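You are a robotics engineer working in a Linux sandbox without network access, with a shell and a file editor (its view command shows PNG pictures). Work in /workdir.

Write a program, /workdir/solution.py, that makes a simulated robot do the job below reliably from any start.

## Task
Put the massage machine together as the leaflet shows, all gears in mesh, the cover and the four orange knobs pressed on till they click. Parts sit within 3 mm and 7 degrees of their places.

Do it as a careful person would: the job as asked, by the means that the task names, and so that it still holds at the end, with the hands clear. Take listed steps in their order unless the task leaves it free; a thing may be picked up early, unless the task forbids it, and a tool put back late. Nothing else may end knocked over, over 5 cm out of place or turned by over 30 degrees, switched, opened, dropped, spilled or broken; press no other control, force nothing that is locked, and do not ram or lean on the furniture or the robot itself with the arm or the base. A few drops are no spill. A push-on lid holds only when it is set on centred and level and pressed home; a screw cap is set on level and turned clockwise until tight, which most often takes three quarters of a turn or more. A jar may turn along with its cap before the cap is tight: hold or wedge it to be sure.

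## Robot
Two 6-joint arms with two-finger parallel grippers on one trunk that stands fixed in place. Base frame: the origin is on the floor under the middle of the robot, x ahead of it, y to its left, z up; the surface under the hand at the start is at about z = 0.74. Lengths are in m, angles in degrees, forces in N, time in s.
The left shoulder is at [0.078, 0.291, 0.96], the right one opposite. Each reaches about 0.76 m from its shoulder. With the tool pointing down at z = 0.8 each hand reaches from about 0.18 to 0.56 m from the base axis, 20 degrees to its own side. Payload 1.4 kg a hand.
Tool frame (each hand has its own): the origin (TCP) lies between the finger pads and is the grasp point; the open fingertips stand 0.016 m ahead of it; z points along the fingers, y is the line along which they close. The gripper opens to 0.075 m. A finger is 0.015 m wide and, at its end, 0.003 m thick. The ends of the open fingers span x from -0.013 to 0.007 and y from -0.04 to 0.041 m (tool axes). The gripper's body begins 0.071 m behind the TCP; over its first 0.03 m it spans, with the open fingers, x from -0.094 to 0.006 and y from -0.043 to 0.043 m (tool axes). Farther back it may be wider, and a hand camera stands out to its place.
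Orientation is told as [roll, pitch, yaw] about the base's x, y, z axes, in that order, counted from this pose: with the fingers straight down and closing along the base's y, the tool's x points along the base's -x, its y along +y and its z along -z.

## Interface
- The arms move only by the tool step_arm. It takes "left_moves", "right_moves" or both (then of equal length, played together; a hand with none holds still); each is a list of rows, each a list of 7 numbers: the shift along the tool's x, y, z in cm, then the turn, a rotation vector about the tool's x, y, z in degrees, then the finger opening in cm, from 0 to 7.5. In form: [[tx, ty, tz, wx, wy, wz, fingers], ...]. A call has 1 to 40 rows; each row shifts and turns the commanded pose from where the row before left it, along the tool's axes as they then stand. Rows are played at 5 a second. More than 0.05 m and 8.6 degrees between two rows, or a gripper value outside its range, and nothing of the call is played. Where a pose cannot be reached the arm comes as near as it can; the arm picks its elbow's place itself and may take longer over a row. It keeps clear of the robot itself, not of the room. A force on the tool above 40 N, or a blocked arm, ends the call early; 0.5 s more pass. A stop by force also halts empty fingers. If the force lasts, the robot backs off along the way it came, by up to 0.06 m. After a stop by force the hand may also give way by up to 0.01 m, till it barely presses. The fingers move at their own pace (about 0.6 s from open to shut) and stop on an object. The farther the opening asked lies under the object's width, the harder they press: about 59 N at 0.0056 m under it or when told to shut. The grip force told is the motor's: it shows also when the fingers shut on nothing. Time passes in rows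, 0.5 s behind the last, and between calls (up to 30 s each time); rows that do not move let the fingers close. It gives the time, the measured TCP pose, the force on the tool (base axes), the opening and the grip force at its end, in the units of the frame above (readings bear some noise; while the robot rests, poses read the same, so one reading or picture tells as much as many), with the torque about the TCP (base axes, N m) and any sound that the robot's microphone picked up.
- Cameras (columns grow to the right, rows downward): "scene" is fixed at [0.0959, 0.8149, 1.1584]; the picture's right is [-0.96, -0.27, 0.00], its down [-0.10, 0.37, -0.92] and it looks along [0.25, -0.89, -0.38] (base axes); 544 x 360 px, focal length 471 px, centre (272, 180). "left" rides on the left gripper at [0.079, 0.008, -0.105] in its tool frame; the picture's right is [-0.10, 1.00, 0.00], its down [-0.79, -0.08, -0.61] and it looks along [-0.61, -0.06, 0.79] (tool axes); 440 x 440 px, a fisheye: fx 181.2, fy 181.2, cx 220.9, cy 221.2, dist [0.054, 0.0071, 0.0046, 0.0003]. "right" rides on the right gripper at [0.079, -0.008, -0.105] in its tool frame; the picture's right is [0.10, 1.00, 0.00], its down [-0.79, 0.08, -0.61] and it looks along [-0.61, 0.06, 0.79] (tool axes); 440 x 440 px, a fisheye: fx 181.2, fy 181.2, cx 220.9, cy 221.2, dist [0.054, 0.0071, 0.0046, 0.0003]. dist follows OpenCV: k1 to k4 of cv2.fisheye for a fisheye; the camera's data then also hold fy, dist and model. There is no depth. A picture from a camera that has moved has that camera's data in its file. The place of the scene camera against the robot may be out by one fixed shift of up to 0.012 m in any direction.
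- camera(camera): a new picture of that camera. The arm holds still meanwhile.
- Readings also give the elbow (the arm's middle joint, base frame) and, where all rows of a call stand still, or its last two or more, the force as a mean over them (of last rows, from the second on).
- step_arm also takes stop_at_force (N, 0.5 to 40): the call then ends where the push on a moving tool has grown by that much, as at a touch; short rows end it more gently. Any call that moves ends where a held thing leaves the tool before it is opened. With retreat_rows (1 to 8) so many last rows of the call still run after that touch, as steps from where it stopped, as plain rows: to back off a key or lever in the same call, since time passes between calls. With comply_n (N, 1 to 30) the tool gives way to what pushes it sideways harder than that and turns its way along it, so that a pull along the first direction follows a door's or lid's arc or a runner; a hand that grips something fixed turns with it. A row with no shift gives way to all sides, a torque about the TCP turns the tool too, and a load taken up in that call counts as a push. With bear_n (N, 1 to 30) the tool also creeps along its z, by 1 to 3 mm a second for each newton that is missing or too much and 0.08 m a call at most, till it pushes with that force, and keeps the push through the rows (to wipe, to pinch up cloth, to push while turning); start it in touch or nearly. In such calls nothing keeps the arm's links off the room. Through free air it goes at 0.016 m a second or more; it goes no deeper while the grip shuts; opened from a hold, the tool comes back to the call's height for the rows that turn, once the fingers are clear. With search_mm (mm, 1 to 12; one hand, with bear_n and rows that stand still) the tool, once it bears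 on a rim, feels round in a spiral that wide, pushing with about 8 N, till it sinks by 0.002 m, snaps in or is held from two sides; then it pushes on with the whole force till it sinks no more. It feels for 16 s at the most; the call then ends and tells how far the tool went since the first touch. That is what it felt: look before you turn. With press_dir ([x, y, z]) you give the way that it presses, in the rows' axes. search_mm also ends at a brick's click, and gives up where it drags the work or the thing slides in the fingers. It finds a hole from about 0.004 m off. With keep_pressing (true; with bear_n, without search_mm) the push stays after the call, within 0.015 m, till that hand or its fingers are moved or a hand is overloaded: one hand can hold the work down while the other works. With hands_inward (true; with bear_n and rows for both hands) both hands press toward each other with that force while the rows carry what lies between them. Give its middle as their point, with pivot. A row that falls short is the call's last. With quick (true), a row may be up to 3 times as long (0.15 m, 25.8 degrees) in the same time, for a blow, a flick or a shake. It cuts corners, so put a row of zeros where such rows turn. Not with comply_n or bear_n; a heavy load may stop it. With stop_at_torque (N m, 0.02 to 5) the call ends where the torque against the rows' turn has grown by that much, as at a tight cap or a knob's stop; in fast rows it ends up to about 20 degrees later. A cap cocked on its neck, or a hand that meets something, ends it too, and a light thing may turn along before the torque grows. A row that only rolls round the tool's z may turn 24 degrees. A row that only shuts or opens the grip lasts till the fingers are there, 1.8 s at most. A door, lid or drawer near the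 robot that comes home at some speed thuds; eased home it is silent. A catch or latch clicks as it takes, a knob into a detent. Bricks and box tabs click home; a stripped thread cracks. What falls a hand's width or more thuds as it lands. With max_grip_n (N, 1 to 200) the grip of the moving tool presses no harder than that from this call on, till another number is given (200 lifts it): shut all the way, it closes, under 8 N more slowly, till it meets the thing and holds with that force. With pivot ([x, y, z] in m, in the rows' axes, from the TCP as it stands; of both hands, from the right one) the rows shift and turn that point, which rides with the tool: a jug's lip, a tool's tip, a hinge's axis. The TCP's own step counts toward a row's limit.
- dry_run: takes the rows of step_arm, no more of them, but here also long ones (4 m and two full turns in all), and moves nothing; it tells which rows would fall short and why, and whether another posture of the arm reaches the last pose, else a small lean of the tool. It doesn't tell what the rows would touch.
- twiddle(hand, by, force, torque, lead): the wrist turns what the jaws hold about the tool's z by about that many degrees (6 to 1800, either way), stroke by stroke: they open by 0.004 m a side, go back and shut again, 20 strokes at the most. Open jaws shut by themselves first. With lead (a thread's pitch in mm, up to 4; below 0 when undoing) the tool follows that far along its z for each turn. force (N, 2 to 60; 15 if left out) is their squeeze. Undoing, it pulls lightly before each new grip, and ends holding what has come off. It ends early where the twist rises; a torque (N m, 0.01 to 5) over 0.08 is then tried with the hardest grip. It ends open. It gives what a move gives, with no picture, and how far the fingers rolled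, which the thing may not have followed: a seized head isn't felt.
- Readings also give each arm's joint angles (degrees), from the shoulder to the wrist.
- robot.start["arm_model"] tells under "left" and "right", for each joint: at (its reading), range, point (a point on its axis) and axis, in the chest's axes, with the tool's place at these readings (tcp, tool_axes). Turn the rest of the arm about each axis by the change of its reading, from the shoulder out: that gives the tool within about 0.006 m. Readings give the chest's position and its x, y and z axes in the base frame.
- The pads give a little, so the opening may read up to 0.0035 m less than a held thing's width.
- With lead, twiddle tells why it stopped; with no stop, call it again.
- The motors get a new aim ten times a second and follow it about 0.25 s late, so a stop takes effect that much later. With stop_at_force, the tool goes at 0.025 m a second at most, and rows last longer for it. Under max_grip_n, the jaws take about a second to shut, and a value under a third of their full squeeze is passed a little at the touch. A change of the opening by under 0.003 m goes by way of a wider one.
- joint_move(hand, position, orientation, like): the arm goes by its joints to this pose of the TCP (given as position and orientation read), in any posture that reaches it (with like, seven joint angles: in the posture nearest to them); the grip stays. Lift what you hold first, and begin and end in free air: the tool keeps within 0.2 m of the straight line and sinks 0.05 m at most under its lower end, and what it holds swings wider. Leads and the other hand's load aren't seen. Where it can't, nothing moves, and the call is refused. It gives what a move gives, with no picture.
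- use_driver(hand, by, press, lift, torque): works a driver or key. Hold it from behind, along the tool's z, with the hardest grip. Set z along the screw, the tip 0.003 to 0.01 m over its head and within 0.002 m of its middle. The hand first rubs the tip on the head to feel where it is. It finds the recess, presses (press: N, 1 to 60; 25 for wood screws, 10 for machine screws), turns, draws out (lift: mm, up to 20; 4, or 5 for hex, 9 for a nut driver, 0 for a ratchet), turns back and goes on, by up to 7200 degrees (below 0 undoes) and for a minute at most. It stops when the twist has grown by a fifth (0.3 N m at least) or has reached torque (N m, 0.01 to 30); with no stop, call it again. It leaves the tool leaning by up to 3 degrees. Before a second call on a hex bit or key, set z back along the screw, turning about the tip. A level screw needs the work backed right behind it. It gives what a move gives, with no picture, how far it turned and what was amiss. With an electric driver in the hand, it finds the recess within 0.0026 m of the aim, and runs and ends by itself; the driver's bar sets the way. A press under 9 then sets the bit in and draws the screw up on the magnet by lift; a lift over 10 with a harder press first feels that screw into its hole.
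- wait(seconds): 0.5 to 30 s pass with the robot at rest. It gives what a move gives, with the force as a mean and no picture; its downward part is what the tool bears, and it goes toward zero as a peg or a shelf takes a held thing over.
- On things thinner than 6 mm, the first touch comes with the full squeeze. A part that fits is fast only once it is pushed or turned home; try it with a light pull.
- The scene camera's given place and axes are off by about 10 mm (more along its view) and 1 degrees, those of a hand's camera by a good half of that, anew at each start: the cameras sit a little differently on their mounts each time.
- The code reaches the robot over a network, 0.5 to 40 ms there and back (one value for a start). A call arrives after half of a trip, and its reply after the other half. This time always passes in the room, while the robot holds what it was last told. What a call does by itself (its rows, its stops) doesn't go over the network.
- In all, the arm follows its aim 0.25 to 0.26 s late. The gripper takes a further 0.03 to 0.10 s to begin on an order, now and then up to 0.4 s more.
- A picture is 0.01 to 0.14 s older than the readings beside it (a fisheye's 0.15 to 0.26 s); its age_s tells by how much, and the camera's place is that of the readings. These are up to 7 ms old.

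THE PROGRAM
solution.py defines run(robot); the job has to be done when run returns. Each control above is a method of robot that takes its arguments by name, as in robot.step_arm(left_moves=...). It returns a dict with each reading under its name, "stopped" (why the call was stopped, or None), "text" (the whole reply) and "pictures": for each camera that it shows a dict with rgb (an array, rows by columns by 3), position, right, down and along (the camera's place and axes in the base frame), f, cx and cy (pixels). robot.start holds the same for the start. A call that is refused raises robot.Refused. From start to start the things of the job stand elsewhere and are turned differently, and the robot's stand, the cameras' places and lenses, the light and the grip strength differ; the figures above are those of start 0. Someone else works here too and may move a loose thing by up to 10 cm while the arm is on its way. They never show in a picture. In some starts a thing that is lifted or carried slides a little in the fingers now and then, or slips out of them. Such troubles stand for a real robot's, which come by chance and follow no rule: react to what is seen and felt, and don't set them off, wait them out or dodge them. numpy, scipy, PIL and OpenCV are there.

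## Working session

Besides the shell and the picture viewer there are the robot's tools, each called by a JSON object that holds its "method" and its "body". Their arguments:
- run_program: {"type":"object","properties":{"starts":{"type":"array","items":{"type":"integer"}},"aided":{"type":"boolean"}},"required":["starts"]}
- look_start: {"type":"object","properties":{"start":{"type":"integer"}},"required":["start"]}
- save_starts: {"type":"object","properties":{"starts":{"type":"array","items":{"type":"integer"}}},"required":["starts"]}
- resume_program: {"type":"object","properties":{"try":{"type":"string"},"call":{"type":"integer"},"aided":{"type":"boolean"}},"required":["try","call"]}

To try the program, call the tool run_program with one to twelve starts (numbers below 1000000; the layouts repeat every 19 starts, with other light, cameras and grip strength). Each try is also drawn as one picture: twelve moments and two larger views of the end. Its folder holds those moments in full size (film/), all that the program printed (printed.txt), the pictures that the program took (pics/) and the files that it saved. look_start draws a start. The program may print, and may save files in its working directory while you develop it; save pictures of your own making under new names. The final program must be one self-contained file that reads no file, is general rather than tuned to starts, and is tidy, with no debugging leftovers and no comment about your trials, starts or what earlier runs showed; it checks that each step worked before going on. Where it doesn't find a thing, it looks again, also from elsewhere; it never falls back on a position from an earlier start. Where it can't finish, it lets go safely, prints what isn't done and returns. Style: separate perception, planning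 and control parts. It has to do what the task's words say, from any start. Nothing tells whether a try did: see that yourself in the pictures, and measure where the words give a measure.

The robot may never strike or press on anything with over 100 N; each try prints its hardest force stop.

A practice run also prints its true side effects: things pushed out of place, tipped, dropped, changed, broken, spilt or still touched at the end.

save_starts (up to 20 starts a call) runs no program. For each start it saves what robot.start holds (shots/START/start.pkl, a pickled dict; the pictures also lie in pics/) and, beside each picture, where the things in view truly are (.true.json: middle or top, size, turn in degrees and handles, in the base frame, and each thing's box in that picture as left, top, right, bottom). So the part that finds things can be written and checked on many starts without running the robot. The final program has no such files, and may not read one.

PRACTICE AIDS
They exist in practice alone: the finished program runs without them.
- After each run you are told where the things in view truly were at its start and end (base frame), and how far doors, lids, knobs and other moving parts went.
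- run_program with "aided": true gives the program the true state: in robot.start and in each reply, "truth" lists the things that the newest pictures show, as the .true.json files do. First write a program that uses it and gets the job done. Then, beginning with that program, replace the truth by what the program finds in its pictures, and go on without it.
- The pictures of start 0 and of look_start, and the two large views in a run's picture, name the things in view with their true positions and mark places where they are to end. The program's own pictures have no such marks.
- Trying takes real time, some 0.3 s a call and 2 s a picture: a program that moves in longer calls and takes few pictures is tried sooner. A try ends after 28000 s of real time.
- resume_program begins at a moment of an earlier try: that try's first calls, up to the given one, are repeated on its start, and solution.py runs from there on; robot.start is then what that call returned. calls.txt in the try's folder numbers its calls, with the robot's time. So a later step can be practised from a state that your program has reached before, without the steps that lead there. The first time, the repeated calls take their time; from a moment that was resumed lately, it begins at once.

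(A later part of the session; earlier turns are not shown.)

```bash
cd /workdir && ls && wc -l src/*.py
```

```text
build.sh
dev
pics
runs
shots
solution.py
src
src_v1
src_v2
src_v3
src_v4
start0
tmp
    10 src/00_head.py
   153 src/10_geometry.py
   216 src/20_edges.py
   115 src/25_solids.py
   119 src/30_shapes.py
   214 src/35_finding.py
   105 src/40_calibration.py
   225 src/45_scene.py
   304 src/50_planning.py
   208 src/60_control.py
   145 src/64_hands.py
   162 src/67_insertion.py
   117 src/70_job.py
  2093 total
```

```bash
cd /workdir && cat src/50_planning.py
```

```text
# ----------------------------------------------------------------------------
# Planning: where each part belongs, how to hold it and which way to go
# ----------------------------------------------------------------------------
POISE = 15  # the open hand takes a last look this high over its grasp


class Grip:
    """A way to hold a kind of part.

    `width` lies between the fingers, which come down wider by `spare`; `tip` is the fingertips' height
    over the part's foot, and `yaws` are the hand's turns against the part. A hand that comes down
    turned on by `skew` turns the part that far as it shuts. The part's axis lies `back` of the fingertips'.
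    """

    def __init__(self, width, tip, yaws=range(0, 360, 15), spare=20, skew=0, back=0):
        self.width, self.tip, self.yaws, self.skew, self.back = width, tip, np.radians(yaws), skew * DEG, back
        self.wide, self.ajar = width + spare, width + 7
        self.cost = 10 * abs(self.skew) + back / 2

    def fits(self, opening):
        """Whether the reading of the shut fingers, whose pads give a little, tells of this hold."""
        return abs(opening + 1 - self.width) < 3

    def tool(self, yaw, lean):
        """The tool's pose in the part's axes."""
        return tool_pose((0, 0, self.tip + 5.5 * abs(np.sin(lean))), yaw, lean) @ shift(self.back, 0, -16)


GRIPS = {BATTERY: [Grip(22, 17, (0, 180)), Grip(52, 17, (90, 270)),
                   *[Grip(22, 17, (0, 180), 36, skew) for skew in (-35, -20, 20, 35)]],
         MOTOR: [Grip(14, 31, spare=9.5)], IDLER: [Grip(16, 10, spare=9.5)], DRIVE: [Grip(22, 13)],
         COVER: [Grip(21, 10.5, (90, 270))], KNOB: [Grip(28.6, 5.5), Grip(28.6, 9.5, back=3)],
         DISC: [Grip(22.5, 8.5, [a + b for a in (0, 180) for b in range(-45, 46, 15)])]}
DEPTH = {BATTERY: 11.5, MOTOR: 11.5, IDLER: 12, DRIVE: 12, COVER: 7, DISC: 10, KNOB: 8}  # from first touch to home
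TEETH = {MOTOR: 10, IDLER: 12, DRIVE: 24}
LEANS = np.radians([0, 10, 20, 30, 40, 50, -4, -8, -16, -24])


class Seat:
    """A part's place in the housing as the leaflet shows it; `mate` is the seat that it meshes with or sits on."""

    def __init__(self, kind, x, y, z, yaw=0.0, mate=None):
        self.kind, self.drawn, self.mate = kind, flat(x, y, yaw * DEG, z), mate
        self.part, self.done = None, False

    def goal(self):
        """The place, adapted to how the mate truly sits."""
        if self.mate is None or self.mate.part is None:
            return self.drawn
        mate, yaw = self.mate.part.place, yaw_of(self.drawn)
        if self.kind is KNOB:
            return mate @ inv(self.mate.drawn) @ self.drawn
        if self.kind is DISC:
            return self.drawn @ pose(rot_z(wrap(yaw_of(mate) - yaw, DRIVE.period)))
        own, other = TEETH[self.kind], TEETH[self.mate.kind]
        way = np.arctan2(*(self.drawn - self.mate.drawn)[1::-1, 3])
        meshed = way + np.pi + (np.pi - other * (yaw_of(mate) - way)) / own
        return self.drawn @ pose(rot_z(wrap(meshed - yaw, 2 * np.pi / own)))


def alike(kind, place):
    """The place in all turns in which a part looks the same."""
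    step = 15 * DEG if kind is KNOB else kind.period
    return [place @ pose(rot_z(k * step)) for k in range(round(2 * np.pi / step))]


def leaflet_steps():
    """The seats in the leaflet's order; those of one step may be filled in any order."""
    motor = Seat(MOTOR, *MOTOR_RING, 6.6, 18)
    idler = Seat(IDLER, POSTS[1], 0, 27.2, 15, motor)
    idlers = [idler, Seat(IDLER, POSTS[2], 0, 27.2, 0, idler)]
    drives = [Seat(DRIVE, POSTS[0], 0, 27.2, 0, idlers[0]), Seat(DRIVE, POSTS[3], 0, 27.2, 7.5, idlers[1])]
    discs = [Seat(DISC, POSTS[0], 0, 58.2, 0, drives[0]), Seat(DISC, POSTS[3], 0, 58.2, 97.5, drives[1])]
    knobs = [Seat(KNOB, *apply(disc.drawn, (x, 0, 7.5)), mate=disc) for disc in discs for x in (-29, 29)]
    return [[Seat(BATTERY, 0, -42.75, 6.6)], [motor], idlers[:1], idlers[1:], drives, [Seat(COVER, 0, 0, 43.7)],
            discs, knobs]


def hand_points(opening):
    """Points on the gripper, its camera and the wrist, in the tool's axes."""
    edges = np.linspace(FINGER, np.roll(FINGER, -1, 0), 8, endpoint=False).reshape(-1, 3)
    thick = np.interp(edges[:, 2], (-62, -52, -29, -6, 16), (26, 23, 14.3, 7.1, 2.9))
    finger = np.vstack([edges * (1, 0, 1), np.c_[edges[:, 0], thick * np.clip(1 + edges[:, 0] / 80, 0, 1), edges[:, 2]]])
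    points = [(finger + (0, opening / 2, 0)) * (1, s, 1) for s in (1, -1)]
    points += [Prism(oblong(50, 45, 0, (6, 6)) - (44, 0), 0, 0).at(z) for z in (-66, -100)]
    points += [Prism(oblong(25, 85, 0, (8, 3)) - (40, 0), 0, 0).at(z) for z in (-105, -135)]
    points += [Prism(circle(45, (-44, 0), 12), 0, 0).at(z) for z in (-135, -170, -210)]
    points += [[(x, y, z) for x, z in ((88, -97), (68, -112), (106, -117), (86, -133)) for y in (-22, 0, 22)]]
    return np.vstack(points + [np.linspace((0, 0, -115), (70, 0, -105), 6)])


class Relief:
    """Heights of all that a hand must keep clear of, grown by several margins."""

    CELL, CORNER = 2.0, np.array([40, -720])
    MARGINS, COSTS = (2, 4, 8, 16), (np.inf, 3, 1, 0.3)

    def __init__(self, scene, but=None):
        heights = np.zeros((720, 450), np.float32)
        inner = oblong(106, 71, 11, (2, 2))[::-1]
        wall = np.vstack([HOUSING_BOX.outline, HOUSING_BOX.outline[:1], inner, inner[:1]])
        tops = [Prism(wall, 0, 0).at(50)] + [Prism(circle(6, (x, 0), 8), 0, 0).at(39) for x in POSTS]
        tops = [apply(scene.housing, top) for top in tops]
        for parts, frame in ((scene.loose, np.eye(4)), (scene.mounted, scene.housing)):
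            tops += [apply(frame @ part.place, prism.at(prism.high))
                     for part in parts if part is not but for prism in part.kind.solid.prisms]
        tops += [Prism(circle(62, shoulder_of(hand)[:2]), 0, 0).at(TABLE + 400) for hand in SIDE]
        for up in np.arange(0, 310, 5):
            strip = leaflet_points(scene.leaflet, np.array([-220, 220]), up + 5) - scene.leaflet[:3, 0] * 6
            tops.append(np.vstack([strip, strip[::-1] + scene.leaflet[:3, 0] * 60]))
        for top in sorted(tops, key=lambda top: top[0, 2]):
            corners = np.rint((top[:, :2] - self.CORNER) / self.CELL * 16).astype(np.int32)
            cv2.fillPoly(heights, [corners], float(top[0, 2] - TABLE), shift=4)
        heights[:, 0] = 400
        self.to_platform, self.grown = inv(scene.platform), []
        for margin in self.MARGINS:
            size = 2 * int(margin / self.CELL) + 1
            grown = cv2.dilate(heights, cv2.getStructuringElement(cv2.MORPH_ELLIPSE, (size, size)))
            self.grown.append(grown + np.where(grown > 0, margin / 2, 1))

    def crowding(self, points):
        cells = np.clip(np.rint((points[:, :2] - self.CORNER) / self.CELL).astype(int), 0, (449, 719))
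        ahead, _, z = apply(self.to_platform, points).T
        gap = np.hypot(np.maximum(ahead, 0), z - np.clip(z, *PLATFORM)).min()
        return next((cost for margin, cost, grown in zip(self.MARGINS, self.COSTS, self.grown)
                     if gap < margin or (z - TABLE < grown[cells[:, 1], cells[:, 0]]).any()), 0)


class Plan:
    """A hand's way of taking a part to a seat, or first to one of some `stops` on the table."""

    def __init__(self, cost, part, hand, grip, yaw, lean):
        self.cost, self.part, self.hand, self.grip, self.lean = cost, part, hand, grip, lean
        self.heading = yaw_of(part.place) + yaw + grip.skew
        self.seat = self.stops = self.origin = self.hold = None

    def is_like(self, other):
        return self.hand == other.hand and self.grip is other.grip and abs(wrap(self.heading - other.heading)) < 20 * DEG

    def held(self):
        """The part's place in the tool's axes, with the hand's heading kept as far as the grip allows."""
        yaw = self.heading - self.grip.skew - yaw_of(self.part.place)
        return inv(self.grip.tool(min(self.grip.yaws, key=lambda allowed: abs(wrap(allowed - yaw))), self.lean))

    def grasp(self):
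        """The tool's pose for the part's latest place."""
        return self.part.place @ pose(rot_z(self.grip.skew)) @ inv(self.held())


class Planner:
    def __init__(self, scene):
        self.scene, self.calibration = scene, scene.calibration

    def room(self, hand, tool):
        return joint_room(self.calibration.joints(hand, tool, 3))

    def pose_cost(self, hand, tool, points, relief, rise=35):
        """How awkward it is to come down to this pose."""
        cost = relief.crowding(apply(tool, points))
        if cost == np.inf:
            return cost
        room = self.room(hand, tool)
        if room > 3 * DEG:
            room = min(room, self.room(hand, shift(z=rise) @ tool))
        return cost + max(0, 3 - room / (7 * DEG)) if room > 3 * DEG else np.inf

    def plans(self, part, goals, lean_cost):
        """All ways of carrying a part to one of these goals in the base frame, the best first."""
        relief, plans = Relief(self.scene, part), []
        unturned = flat(*goals[0][:2, 3], 0, goals[0][2, 3])
        for grip, hand, lean in itertools.product(GRIPS[part.kind], SIDE, LEANS):
            wide, ajar = hand_points(grip.wide), hand_points(grip.ajar)

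            @functools.cache
            def put_cost(step):
                return self.pose_cost(hand, unturned @ grip.tool(step * 5 * DEG, lean), ajar, relief)

            for yaw in grip.yaws:
                cost = self.pose_cost(hand, part.place @ grip.tool(yaw + grip.skew, lean), wide, relief)
                if cost < np.inf:
                    cost += min(put_cost(round(wrap(yaw_of(goal) + yaw) / (5 * DEG))) for goal in goals)
                    cost += lean_cost * lean ** 2 + (lean < 0) + grip.cost
                    plans.append(Plan(cost, part, hand, grip, yaw, lean))
        return sorted((plan for plan in plans if plan.cost < np.inf), key=lambda plan: plan.cost)

    def can_take(self, part):
        relief, grip = Relief(self.scene, part), GRIPS[part.kind][0]
        points = hand_points(grip.wide)
        return any(self.pose_cost(hand, part.place @ grip.tool(yaw, lean), points, relief) < 3
                   for lean, hand, yaw in itertools.product(LEANS, SIDE, grip.yaws))

    def to_seat(self, part, seat):
        plans = self.plans(part, alike(part.kind, self.scene.housing @ seat.goal()), 10)
        for plan in plans:
            plan.seat = seat
        return plans

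    def free_spots(self, part):
        """Places on the table, amid those where things have stood, with room round them."""
        relief = Relief(self.scene, part)
        hull = cv2.convexHull(np.float32(self.scene.footing))
        grid = [np.array(at) for at in itertools.product(range(200, 660, 12), range(-400, 400, 12))
                if cv2.pointPolygonTest(hull, at, True) > 0.5 * part.kind.solid.radius]
        for room in (14, 4):
            ring = np.vstack([circle(r, count=40) for r in np.linspace(0, part.kind.solid.radius + room, 6)])
            spots = [at for at in grid if relief.crowding(np.c_[ring + at, np.full(len(ring), TABLE + 2)]) <= 1]
            if len(spots) > 20:
                break
        return spots

    def via_table(self, part, seat, later):
        """Ways of first setting the part down where the `later` planner can take it on to the seat."""
        ends = part.place[:3, 3], (self.scene.housing @ seat.drawn)[:3, 3]
        shoulders = [min(map(shoulder_of, SIDE), key=lambda s: np.linalg.norm(s - end))[:2] for end in ends]

        def stretch(spot):
            return max(abs(np.linalg.norm(spot - shoulder) - 420) for shoulder in shoulders)

        options, tried, place = [], [], part.place
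        for spot in sorted(self.free_spots(part), key=stretch):
            if len(tried) == 6 or any(np.linalg.norm(spot - other) < 45 for other in tried):
                continue
            tried.append(spot)
            for turn in np.arange(0, part.kind.period, 45 * DEG)[:1 if part.kind is KNOB else 4]:
                part.place = stop = flat(*spot, yaw_of(self.scene.housing @ seat.drawn) + turn)
                onward = later.to_seat(part, seat)
                part.place = place
                for plan in self.plans(part, alike(part.kind, stop), 1.5)[:5] if onward else []:
                    plan.cost, plan.seat, plan.stops = plan.cost + onward[0].cost + 2, seat, alike(part.kind, stop)
                    options.append(plan)
        return options

    def ranked(self, part, seat):
        plans = self.to_seat(part, seat)
        if not plans or plans[0].cost > 4:
            plans += self.via_table(part, seat, self)
        return sorted(plans, key=lambda plan: plan.cost)

    def best_turn(self, hand, grip, held, goals):
        """Of goals in the base frame that look alike, the index of the one best reached with a part held so."""
        relief, points = Relief(self.scene), hand_points(grip.ajar)
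        for higher in (0, 4):
            tools = [shift(z=higher) @ goal @ inv(held) for goal in goals]
            costs = [self.pose_cost(hand, tool, points, relief) for tool in tools]
            rolls = [self.calibration.joints(hand, tool)[5] if cost < np.inf else 0 for tool, cost in zip(tools, costs)]
            if min(costs) < np.inf:
                return int(np.argmin(costs + 0.3 * np.square(rolls)))
        return None

    def outline(self, plan):
        """The main poses of a plan, the low ones a little too low and too near the robot."""
        grasp, held = plan.grasp(), plan.held()
        goals = plan.stops or alike(plan.part.kind, self.scene.housing @ plan.seat.goal())
        put = goals[self.best_turn(plan.hand, plan.grip, held, goals) or 0] @ inv(held)
        poses = []
        for low in (grasp, put):
            high = self.within_reach(plan.hand, shift(z=60) @ low)
            poses += [high, shift(-7, 0, -8) @ low, high]
        return poses

    def viewpoint(self, plan):
        """A pose over the part from which the camera sees it past the platform."""
        tool = shift(z=plan.part.kind.solid.height + 22) @ plan.grasp()
        eye = apply(inv(self.scene.platform) @ tool, nominal_mount(plan.hand)[:3, 3])
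        tool = self.within_reach(plan.hand, shift(x=max(0, 10 - eye[0])) @ tool)
        relief, points = Relief(self.scene), hand_points(plan.grip.wide)
        rise = next((z for z in range(0, 80, 10) if relief.crowding(apply(shift(z=z) @ tool, points)) < 1), 0)
        return self.within_reach(plan.hand, shift(z=rise) @ tool)

    def release_opening(self, arm, grip):
        relief = Relief(self.scene)
        openings = np.linspace(grip.wide, grip.ajar, 4)
        return min(openings, key=lambda width: max(1, relief.crowding(apply(arm.tool, hand_points(width)))))

    def within_reach(self, hand, tool, radius=700):
        """The pose, drawn toward the shoulder as far as is needed."""
        away = (tool[:3, 3] - shoulder_of(hand)) * (1, 1, 0)
        distance = np.linalg.norm(away)
        for new in np.arange(min(distance, radius), 100, -5):
            drawn = pose(at=away * (new / distance - 1)) @ tool
            if self.room(hand, drawn) > 3 * DEG:
                return drawn
        return tool

    def route(self, arm, target):
        """Poses to pass on the way to a target: up, across and down."""
        points = hand_points(max(arm.opening, arm.asked_opening))
        if arm.load:
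            points = np.vstack([points] + arm.load.hulls())
        relief, start, best = Relief(self.scene), arm.tool, (np.inf, None)
        for height, radius in itertools.product((45, 75, 105, 140, 190), (700, 440, 360)):
            ends = [shift(z=max(0, TABLE + height - apply(tool, points)[:, 2].min())) @ tool for tool in (start, target)]
            way = [self.within_reach(arm.hand, end, r) for end, r in zip(np.repeat(ends, 2, 0), (700, radius, radius, 700))]
            stations = [self.calibration.joints(arm.hand, tool) for tool in way]
            if min(joint_room(q) for q in stations) < 0:
                continue
            passed = np.vstack([np.linspace(a, b, 3 + int(np.abs(b - a).max() / (2.5 * DEG)))
                                for a, b in zip(stations, stations[1:])])
            crowding = relief.crowding(np.vstack([apply(self.calibration.tool(arm.hand, q), points) for q in passed]))
            if best[1] is None or crowding < best[0]:
                best = (crowding, way)
            if crowding == 0:
                break
        return (best[1] or []) + [target]
```

```bash
cd /workdir && cat src/64_hands.py
```

```text
# ----------------------------------------------------------------------------
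# Control: looking round, and picking up and setting down parts
# ----------------------------------------------------------------------------
SURVEY = ((40, 50, 930, 20, 0), (-20, 170, 890, -25, 0), (60, 330, 900, -20, 15), (130, 170, 890, 15, 25),
          (110, 0, 880, 35, 20), (10, -40, 860, -30, 5))  # ahead of and beside the machine, height, yaw, lean
SCATTER = (30, 30, 15, 15, 8)  # how far a repeated survey strays from these


class Hands:
    """Both hands at work in the scene, one at a time; the other waits at its side."""

    def __init__(self, robot, scene, planner):
        self.scene, self.planner = scene, planner
        self.rig = Rig(robot, scene.calibration)
        self.arms, self.parked = self.rig.arms, set()
        self.random = np.random.default_rng(0)

    def look(self, arm, search=False):
        """Takes a picture and learns from the machine in it. Gives the picture and whether the machine was seen."""
        picture = arm.picture()
        clear = picture.without(arm.load.hulls(arm.tool)) if arm.load else picture
        seen = self.scene.track_machine(clear, arm) or (search and self.scene.search_machine(clear, arm))
        picture.pose = self.scene.calibration.camera(arm.hand, arm.q, arm.play)
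        return picture, seen

    def go(self, arm, target):
        arm.move(*(self.planner.route(arm, target) if self.scene.leaflet is not None else [target]))

    def park(self, arm):
        if arm.hand not in self.parked:
            self.go(arm, tool_pose((270, 420 * SIDE[arm.hand], 950)))
            self.parked.add(arm.hand)

    def make_way(self, arm):
        for other in self.arms.values():
            if other is not arm:
                self.park(other)

    def travel(self, arm, target):
        self.make_way(arm)
        self.parked.discard(arm.hand)
        self.go(arm, target)

    def rise(self, arm, height):
        arm.straight(self.planner.within_reach(arm.hand, shift(z=height) @ arm.tool))

    def survey(self, earlier, scatter):
        """Looks at the whole table with both hands and takes stock. Gives the views, with the earlier ones."""
        scene, views = self.scene, list(earlier)
        for arm in self.arms.values():
            views.append((self.look(arm, search=True)[0], arm.hand, arm.q, arm.play))
        for hand, arm in self.arms.items():
            arm.asked_opening = 75
            for ahead, beside, z, yaw, lean in SURVEY + self.random.uniform(-1, 1, (6, 5)) * SCATTER * scatter:
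                at = scene.housing[:3, 3] + (ahead, SIDE[hand] * beside, z - TABLE)
                azimuth = np.arctan2(*(at - shoulder_of(hand))[1::-1])
                view = tool_pose(at, azimuth + SIDE[hand] * yaw * DEG, lean * DEG)
                self.travel(arm, self.planner.within_reach(hand, view))
                views.append((self.look(arm, search=True)[0], hand, arm.q, arm.play))
        if not scene.machine_found:
            raise Lost("the housing was not found")
        for picture, *posture in views:
            picture.pose = scene.calibration.camera(*posture)
        scene.take_stock([view[0] for view in views])
        return views

    def inspect(self, plan):
        """Looks at a part from close by. Returns whether it still lies as it did when the plan was made."""
        arm, part, before = self.arms[plan.hand], plan.part, plan.part.place
        arm.asked_opening = plan.grip.wide
        self.travel(arm, self.planner.viewpoint(plan))
        picture, _ = self.look(arm)
        if self.scene.see_loose(picture, part, False):
            moved = change(before, part.place)
            turned = 0 if part.kind in (KNOB, MOTOR, IDLER) else wrap(moved[5], part.kind.period)
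            return np.linalg.norm(moved[:2]) < 12 and abs(turned) < 0.15
        if not self.scene.seek_loose(picture, part):
            raise Lost(f"the {part.kind.name} is no longer in its place")
        return False

    def pick(self, plan):
        arm, part, scene = self.arms[plan.hand], plan.part, self.scene
        if np.linalg.norm((arm.tool - plan.grasp())[:2, 3]) > 12:
            arm.straight(shift(z=(arm.tool - plan.grasp())[2, 3]) @ plan.grasp())
        arm.straight(shift(z=POISE) @ plan.grasp())
        picture, _ = self.look(arm)
        if not (scene.see_loose(picture, part, True) or scene.hides(picture, part)):
            raise Trouble(f"the {part.kind.name} is not between the fingers")
        arm.trim(shift(z=POISE) @ plan.grasp(), 2)
        for _ in range(3):
            arm.straight(plan.grasp())
            if (arm.tool - plan.grasp())[2, 3] < 2.5:
                break
        arm.trim(plan.grasp(), 2.5)
        arm.grip(0)
        if not plan.grip.fits(arm.opening):
            raise Trouble(f"the {part.kind.name} was not gripped")
        scene.loose.remove(part)
        plan.origin = upright(part.place)
        part.place, arm.load = inv(arm.tool) @ part.place @ pose(rot_z(plan.grip.skew)), part
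        scene.see_gripped(self.look(arm)[0], arm)
        plan.hold = part.place
        self.rise(arm, 30)
        if not plan.grip.fits(arm.opening):
            raise Slipped(f"the {part.kind.name} slipped out of the fingers")

    def let_go(self, plan):
        """Opens the hand and lifts it off the part."""
        arm, part = self.arms[plan.hand], plan.part
        arm.load, part.place = None, arm.tool @ part.place
        above = shift(z=part.kind.solid.height - plan.grip.tip + 16) @ arm.tool
        for _ in range(3):
            with contextlib.suppress(Slipped):
                arm.grip(self.planner.release_opening(arm, plan.grip))
                arm.straight(self.planner.within_reach(arm.hand, above))
                return

    def set_down(self, plan, stops):
        """Sets the held part on the table; one that has tipped too far to be levelled rights itself there."""
        arm, part = self.arms[plan.hand], plan.part
        stop = stops[self.planner.best_turn(arm.hand, plan.grip, plan.hold, stops) or 0]

        def low_over(height):
            holds = [between(part.place, plan.hold, share) for share in (0, 0.5, 1)]
            tool = max((stop @ inv(hold) for hold in holds), key=lambda t: min(self.planner.room(arm.hand, t), DEG))
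            return shift(z=TABLE + height - apply(tool @ part.place, part.kind.solid.base)[:, 2].min()) @ tool

        self.travel(arm, low_over(30))
        self.scene.see_held(self.look(arm)[0], arm)
        arm.straight(low_over(5))
        arm.bear(3 if tilt_of(arm.tool @ part.place) < 4 * DEG else 8)
        self.let_go(plan)
        part.place = upright(part.place)
        self.scene.loose.append(part)

    def give_up(self, plan):
        """Puts a part that is still held back where it was, and lifts the hand."""
        arm = self.arms[plan.hand]
        if arm.load and plan.grip.fits(arm.opening):
            self.rise(arm, 30)
            self.set_down(plan, alike(plan.part.kind, plan.origin))
        else:
            arm.load = None
            arm.grip(plan.grip.wide)
            self.rise(arm, 45)
```

```bash
cd /workdir && cat src/67_insertion.py src/70_job.py
```

```text
# ----------------------------------------------------------------------------
# Control: putting a held part into its seat
# ----------------------------------------------------------------------------
LOOKOUTS = ((0, 0, 0), (55, 0, 35), (30, 90, 45), (30, -90, 45), (0, 0, 70))  # ahead of and beside a seat, higher
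TRIES = (0, 0, 2, -2, 3.5, -3.5)  # offsets along the line of sight, where a picture tells least


class Insertion:
    def __init__(self, hands, plan):
        self.hands, self.scene, self.planner = hands, hands.scene, hands.planner
        self.plan, self.part, self.kind = plan, plan.part, plan.part.kind
        self.arm, self.clicks = hands.arms[plan.hand], hands.rig.clicks
        self.turn = 0  # which of the turns that look alike the part goes in with

    @property
    def goal(self):
        return alike(self.kind, self.plan.seat.goal())[self.turn]

    @property
    def clicked(self):
        return self.hands.rig.clicks > self.clicks

    def held(self):
        """The held part's place in the housing."""
        return inv(self.scene.housing) @ self.arm.tool @ self.part.place

    def offset(self):
        return (self.held() - self.goal)[:3, 3]

    def tool_over(self, height, aside=(0, 0)):
        return self.scene.housing @ shift(*aside, height) @ self.goal @ inv(self.part.place)

    def look(self, search=False):
        """Looks at the machine and at the held part. Returns whether each was seen."""
        picture, seen = self.hands.look(self.arm, search)
        held = self.scene.see_held(picture, self.arm)
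        if self.kind is KNOB and seen:
            self.scene.see_disc_turn(picture.without(self.part.hulls(self.arm.tool)), self.plan.seat.mate.part)
        return seen, held

    def hover(self, ahead=0, beside=0, higher=0):
        """Brings the held part over its seat, or near it."""
        goals = [self.scene.housing @ goal for goal in alike(self.kind, self.plan.seat.goal())]
        self.turn = self.planner.best_turn(self.arm.hand, self.plan.grip, self.part.place, goals)
        if self.turn is None:
            raise Trouble(f"the {self.kind.name} cannot be put in as it is held")
        tool = self.tool_over(max(self.scene.machine_height() + 10 - self.goal[2, 3], DEPTH[self.kind] + 20))
        tool = pose(at=rot_z(yaw_of(tool)) @ (-ahead, beside, higher)) @ tool
        self.hands.travel(self.arm, self.planner.within_reach(self.arm.hand, tool))

    def carry(self):
        """Brings the held part over its seat, with a look at the machine on the way."""
        for lookout in LOOKOUTS[self.kind is COVER:]:
            self.hover(*lookout)
            if self.look(search=True)[0]:
                if np.linalg.norm(self.offset()[:2]) > 10:
                    self.hover()
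                return
        raise Lost("the machine was not seen")

    def line_up(self, height, aside=(0, 0)):
        """Brings the held part level and straight over its goal."""
        for _ in range(3):
            self.arm.straight(self.tool_over(height, aside))
            if not self.look()[1] and self.kind is COVER:
                raise Trouble("the cover is not seen in the fingers")
            miss = change(shift(*aside, height) @ self.goal, self.held())
            if np.linalg.norm(miss[:2]) < 7 and np.linalg.norm(miss[3:]) < (3 if self.kind is COVER else 7) * DEG:
                self.arm.trim(self.tool_over(height, aside), 0.7)
                return
        raise Trouble(f"the {self.kind.name} does not come over its seat")

    def wiggle(self, force):
        """Presses while the held part is led round a small circle and turned to and fro."""
        foot = pose(at=(self.arm.tool @ self.part.place)[:3, 3])
        radius, turn = (2.5 if self.kind is KNOB else 4), {IDLER: 6, DRIVE: 4, DISC: 5}.get(self.kind, 1.5) * DEG
        moves = [flat(radius * np.cos(a), radius * np.sin(a), turn * np.sin(a / 2), 0)
                 for a in np.linspace(0, 4 * np.pi, 15)]
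        self.arm.bear(force, 20, [foot @ move @ inv(foot) for move in moves + [np.eye(4)]])

    def seen_in_seat(self):
        """The part's place against its goal in a new picture, or None."""
        place = self.scene.see_in_seat(self.hands.look(self.arm)[0], self.kind, self.goal)
        return None if place is None else inv(self.goal) @ place

    def is_down(self):
        """Whether the held part has gone all the way down, by what is felt and seen."""
        felt, seen = self.offset()[2], self.seen_in_seat()
        return felt < 2.5 if seen is None else felt < 6 and seen[2, 3] < 4

    def lower(self):
        """Lowers the held part into its seat."""
        depth, drift = DEPTH[self.kind], np.zeros(2)
        if self.kind is COVER:
            self.line_up(31)
        for attempt, distance in enumerate(TRIES):
            if attempt or self.offset()[2] > depth + 26:
                self.arm.straight(self.tool_over(depth + 18))
            if attempt and self.kind is KNOB:
                self.look()
            aside = distance * unit((inv(self.scene.housing) @ self.arm.tool)[:2, 0])
            self.line_up(depth + 5, aside + drift)
            self.arm.bear(6)
            touch = self.offset()
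            if touch[2] > 2 and not self.clicked:
                self.wiggle(6)
            for force in (14, 28):
                if self.kind is COVER and not self.clicked and self.offset()[2] < depth - 2:
                    self.arm.bear(force, 12)
            if self.clicked or (self.kind is not COVER and self.is_down()):
                return
            drift = np.clip(drift - 0.6 * (touch[:2] - aside), -2.5, 2.5)
            self.hands.rise(self.arm, depth + 4 - self.offset()[2])
        raise Trouble(f"the {self.kind.name} does not go in")

    def press(self, force):
        """Presses on the released part with the shut fingertips, so that it can follow its seat."""
        arm = self.arm
        arm.grip(0)
        top = apply(self.scene.housing @ self.goal, (0, 0, self.kind.solid.height + (5 if self.kind is KNOB else 14)))
        tip = (np.clip(-40 * arm.tool[2, 0], -4, 4), 0, 16)
        over = pose(arm.tool[:3, :3], top - arm.tool[:3, :3] @ tip)
        arm.straight(over)
        arm.trim(over, 1.5)
        arm.bear(force, 12)
        self.hands.rise(arm, 20)

    def is_home(self):
        """Whether the released part has clicked or, if it has no catch, has stayed down. Notes how it is turned."""
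        if self.kind in (COVER, KNOB):
            return self.clicked
        seen = self.seen_in_seat()
        if seen is not None:
            self.part.place = self.goal @ pose(rot_z(yaw_of(seen)))
        return seen is None or seen[2, 3] < 4.5

    def release(self):
        """Lets go of the part in its seat, and presses it home if it needs that."""
        seat = self.plan.seat
        self.part.place, seat.part = self.goal, self.part
        self.scene.mounted.append(self.part)
        seat.done = self.is_home()
        for force in (10, 18, 28):
            if not seat.done:
                with contextlib.suppress(Trouble):
                    self.press(force)
                seat.done = self.is_home()
        if not seat.done and self.seen_in_seat() is None:
            self.scene.mounted.remove(self.part)
            seat.part = None
            raise Lost(f"the {self.kind.name} has left its seat")

    def run(self):
        self.carry()
        try:
            self.lower()
            self.hands.let_go(self.plan)
        except Slipped:
            self.hands.let_go(self.plan)
            if self.seen_in_seat() is None:
                raise
        self.release()
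# ----------------------------------------------------------------------------
# The job: look round, then fetch, put in and check one part after the other
# ----------------------------------------------------------------------------
SETBACKS = 8  # so many may happen in one step of the leaflet


class Job:
    def __init__(self, robot):
        self.scene = Scene()
        self.planner = Planner(self.scene)
        self.hands = Hands(robot, self.scene, self.planner)
        self.steps = leaflet_steps()
        self.plan, self.failed = None, []

    def find_all(self):
        """Looks round, and again from elsewhere while a part is missing."""
        views = []
        for scatter in (bool(self.scene.footing), 1, 1):
            views = self.hands.survey(views, scatter)
            if not any(map(self.scene.missing, KINDS)):
                break

    def choose(self, plans, kind):
        """The best of the plans that the robot finds clear of its own body."""
        def cost(plan):
            return plan.cost + 0.3 * (plan.hand in self.hands.parked) + sum(map(plan.is_like, self.failed))

        for plan in sorted(plans, key=cost):
            arm = self.hands.arms[plan.hand]
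            self.hands.make_way(arm)
            if arm.can_pass(self.planner.outline(plan)):
                return plan
        raise Lost(f"no {kind.name} was found within reach")

    def fetch(self, kind, make_plans):
        """Takes a part to its seat, or to a stop on its way there."""
        for _ in range(4):
            plan = self.choose(make_plans(), kind)
            if self.hands.inspect(plan):
                break
        else:
            raise Trouble(f"the {kind.name} does not keep its place")
        self.plan = plan
        self.hands.pick(plan)
        if plan.stops:
            self.hands.set_down(plan, plan.stops)
        else:
            Insertion(self.hands, plan).run()
        self.plan = None

    def fill(self, seat):
        while seat.part is None:
            self.fetch(seat.kind, lambda: [plan for part in self.scene.loose if part.kind is seat.kind
                                           for plan in self.planner.ranked(part, seat)[:40]])

    def clear_the_way(self):
        """Moves those discs and knobs to freer spots that the finished machine would put out of reach."""
        for index in (-2, -1):
            seat = self.steps[index][0]
            ahead = [other for step in self.steps[:len(self.steps) + index + 1] for other in step
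                     if other is not seat and other.part is None]
            later = Planner(self.scene.foreseen(ahead, seat.kind))
            for part in [part for part in self.scene.loose if part.kind is seat.kind]:
                ways = functools.partial(self.planner.via_table, part, seat, later)
                if not later.can_take(part) and ways():
                    self.fetch(seat.kind, ways)

    def free_hand(self):
        """Gives up the plan that a setback has interrupted."""
        if self.plan is not None:
            self.hands.give_up(self.plan)
            self.failed.append(self.plan)
            self.plan = None

    def do_step(self, seats):
        """Fills the seats of one step of the leaflet, and starts anew after a setback."""
        lost = not self.scene.machine_found
        for setback in itertools.count():
            try:
                self.free_hand()
                if lost:
                    self.find_all()
                    lost = False
                if seats[0].kind in (DRIVE, COVER) and setback < 2:
                    self.clear_the_way()
                for seat in np.roll(seats, -setback):
                    self.fill(seat)
                break
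            except Trouble as trouble:
                if setback == SETBACKS:
                    raise
                print(f"Trying again, because {trouble}.")
                lost = lost or isinstance(trouble, Lost) or setback % 3 == 2
        if not all(seat.done for seat in seats):
            raise Trouble(f"a {seats[0].kind.name} cannot be pressed home")

    def withdraw(self):
        """Lets go of what is still held, and takes both hands away."""
        for action in (self.free_hand, *[functools.partial(self.hands.park, arm) for arm in self.hands.arms.values()]):
            try:
                action()
            except Trouble as trouble:
                print(f"Could not withdraw fully, because {trouble}.")

    def left_to_do(self):
        return [seat.kind.name for seats in self.steps for seat in seats if not seat.done]


def run(robot):
    job = Job(robot)
    try:
        for seats in job.steps:
            job.do_step(seats)
    except Trouble as trouble:
        print(f"Stopped, because {trouble}. Not in place: {', '.join(job.left_to_do())}.")
    finally:
        job.withdraw()
```

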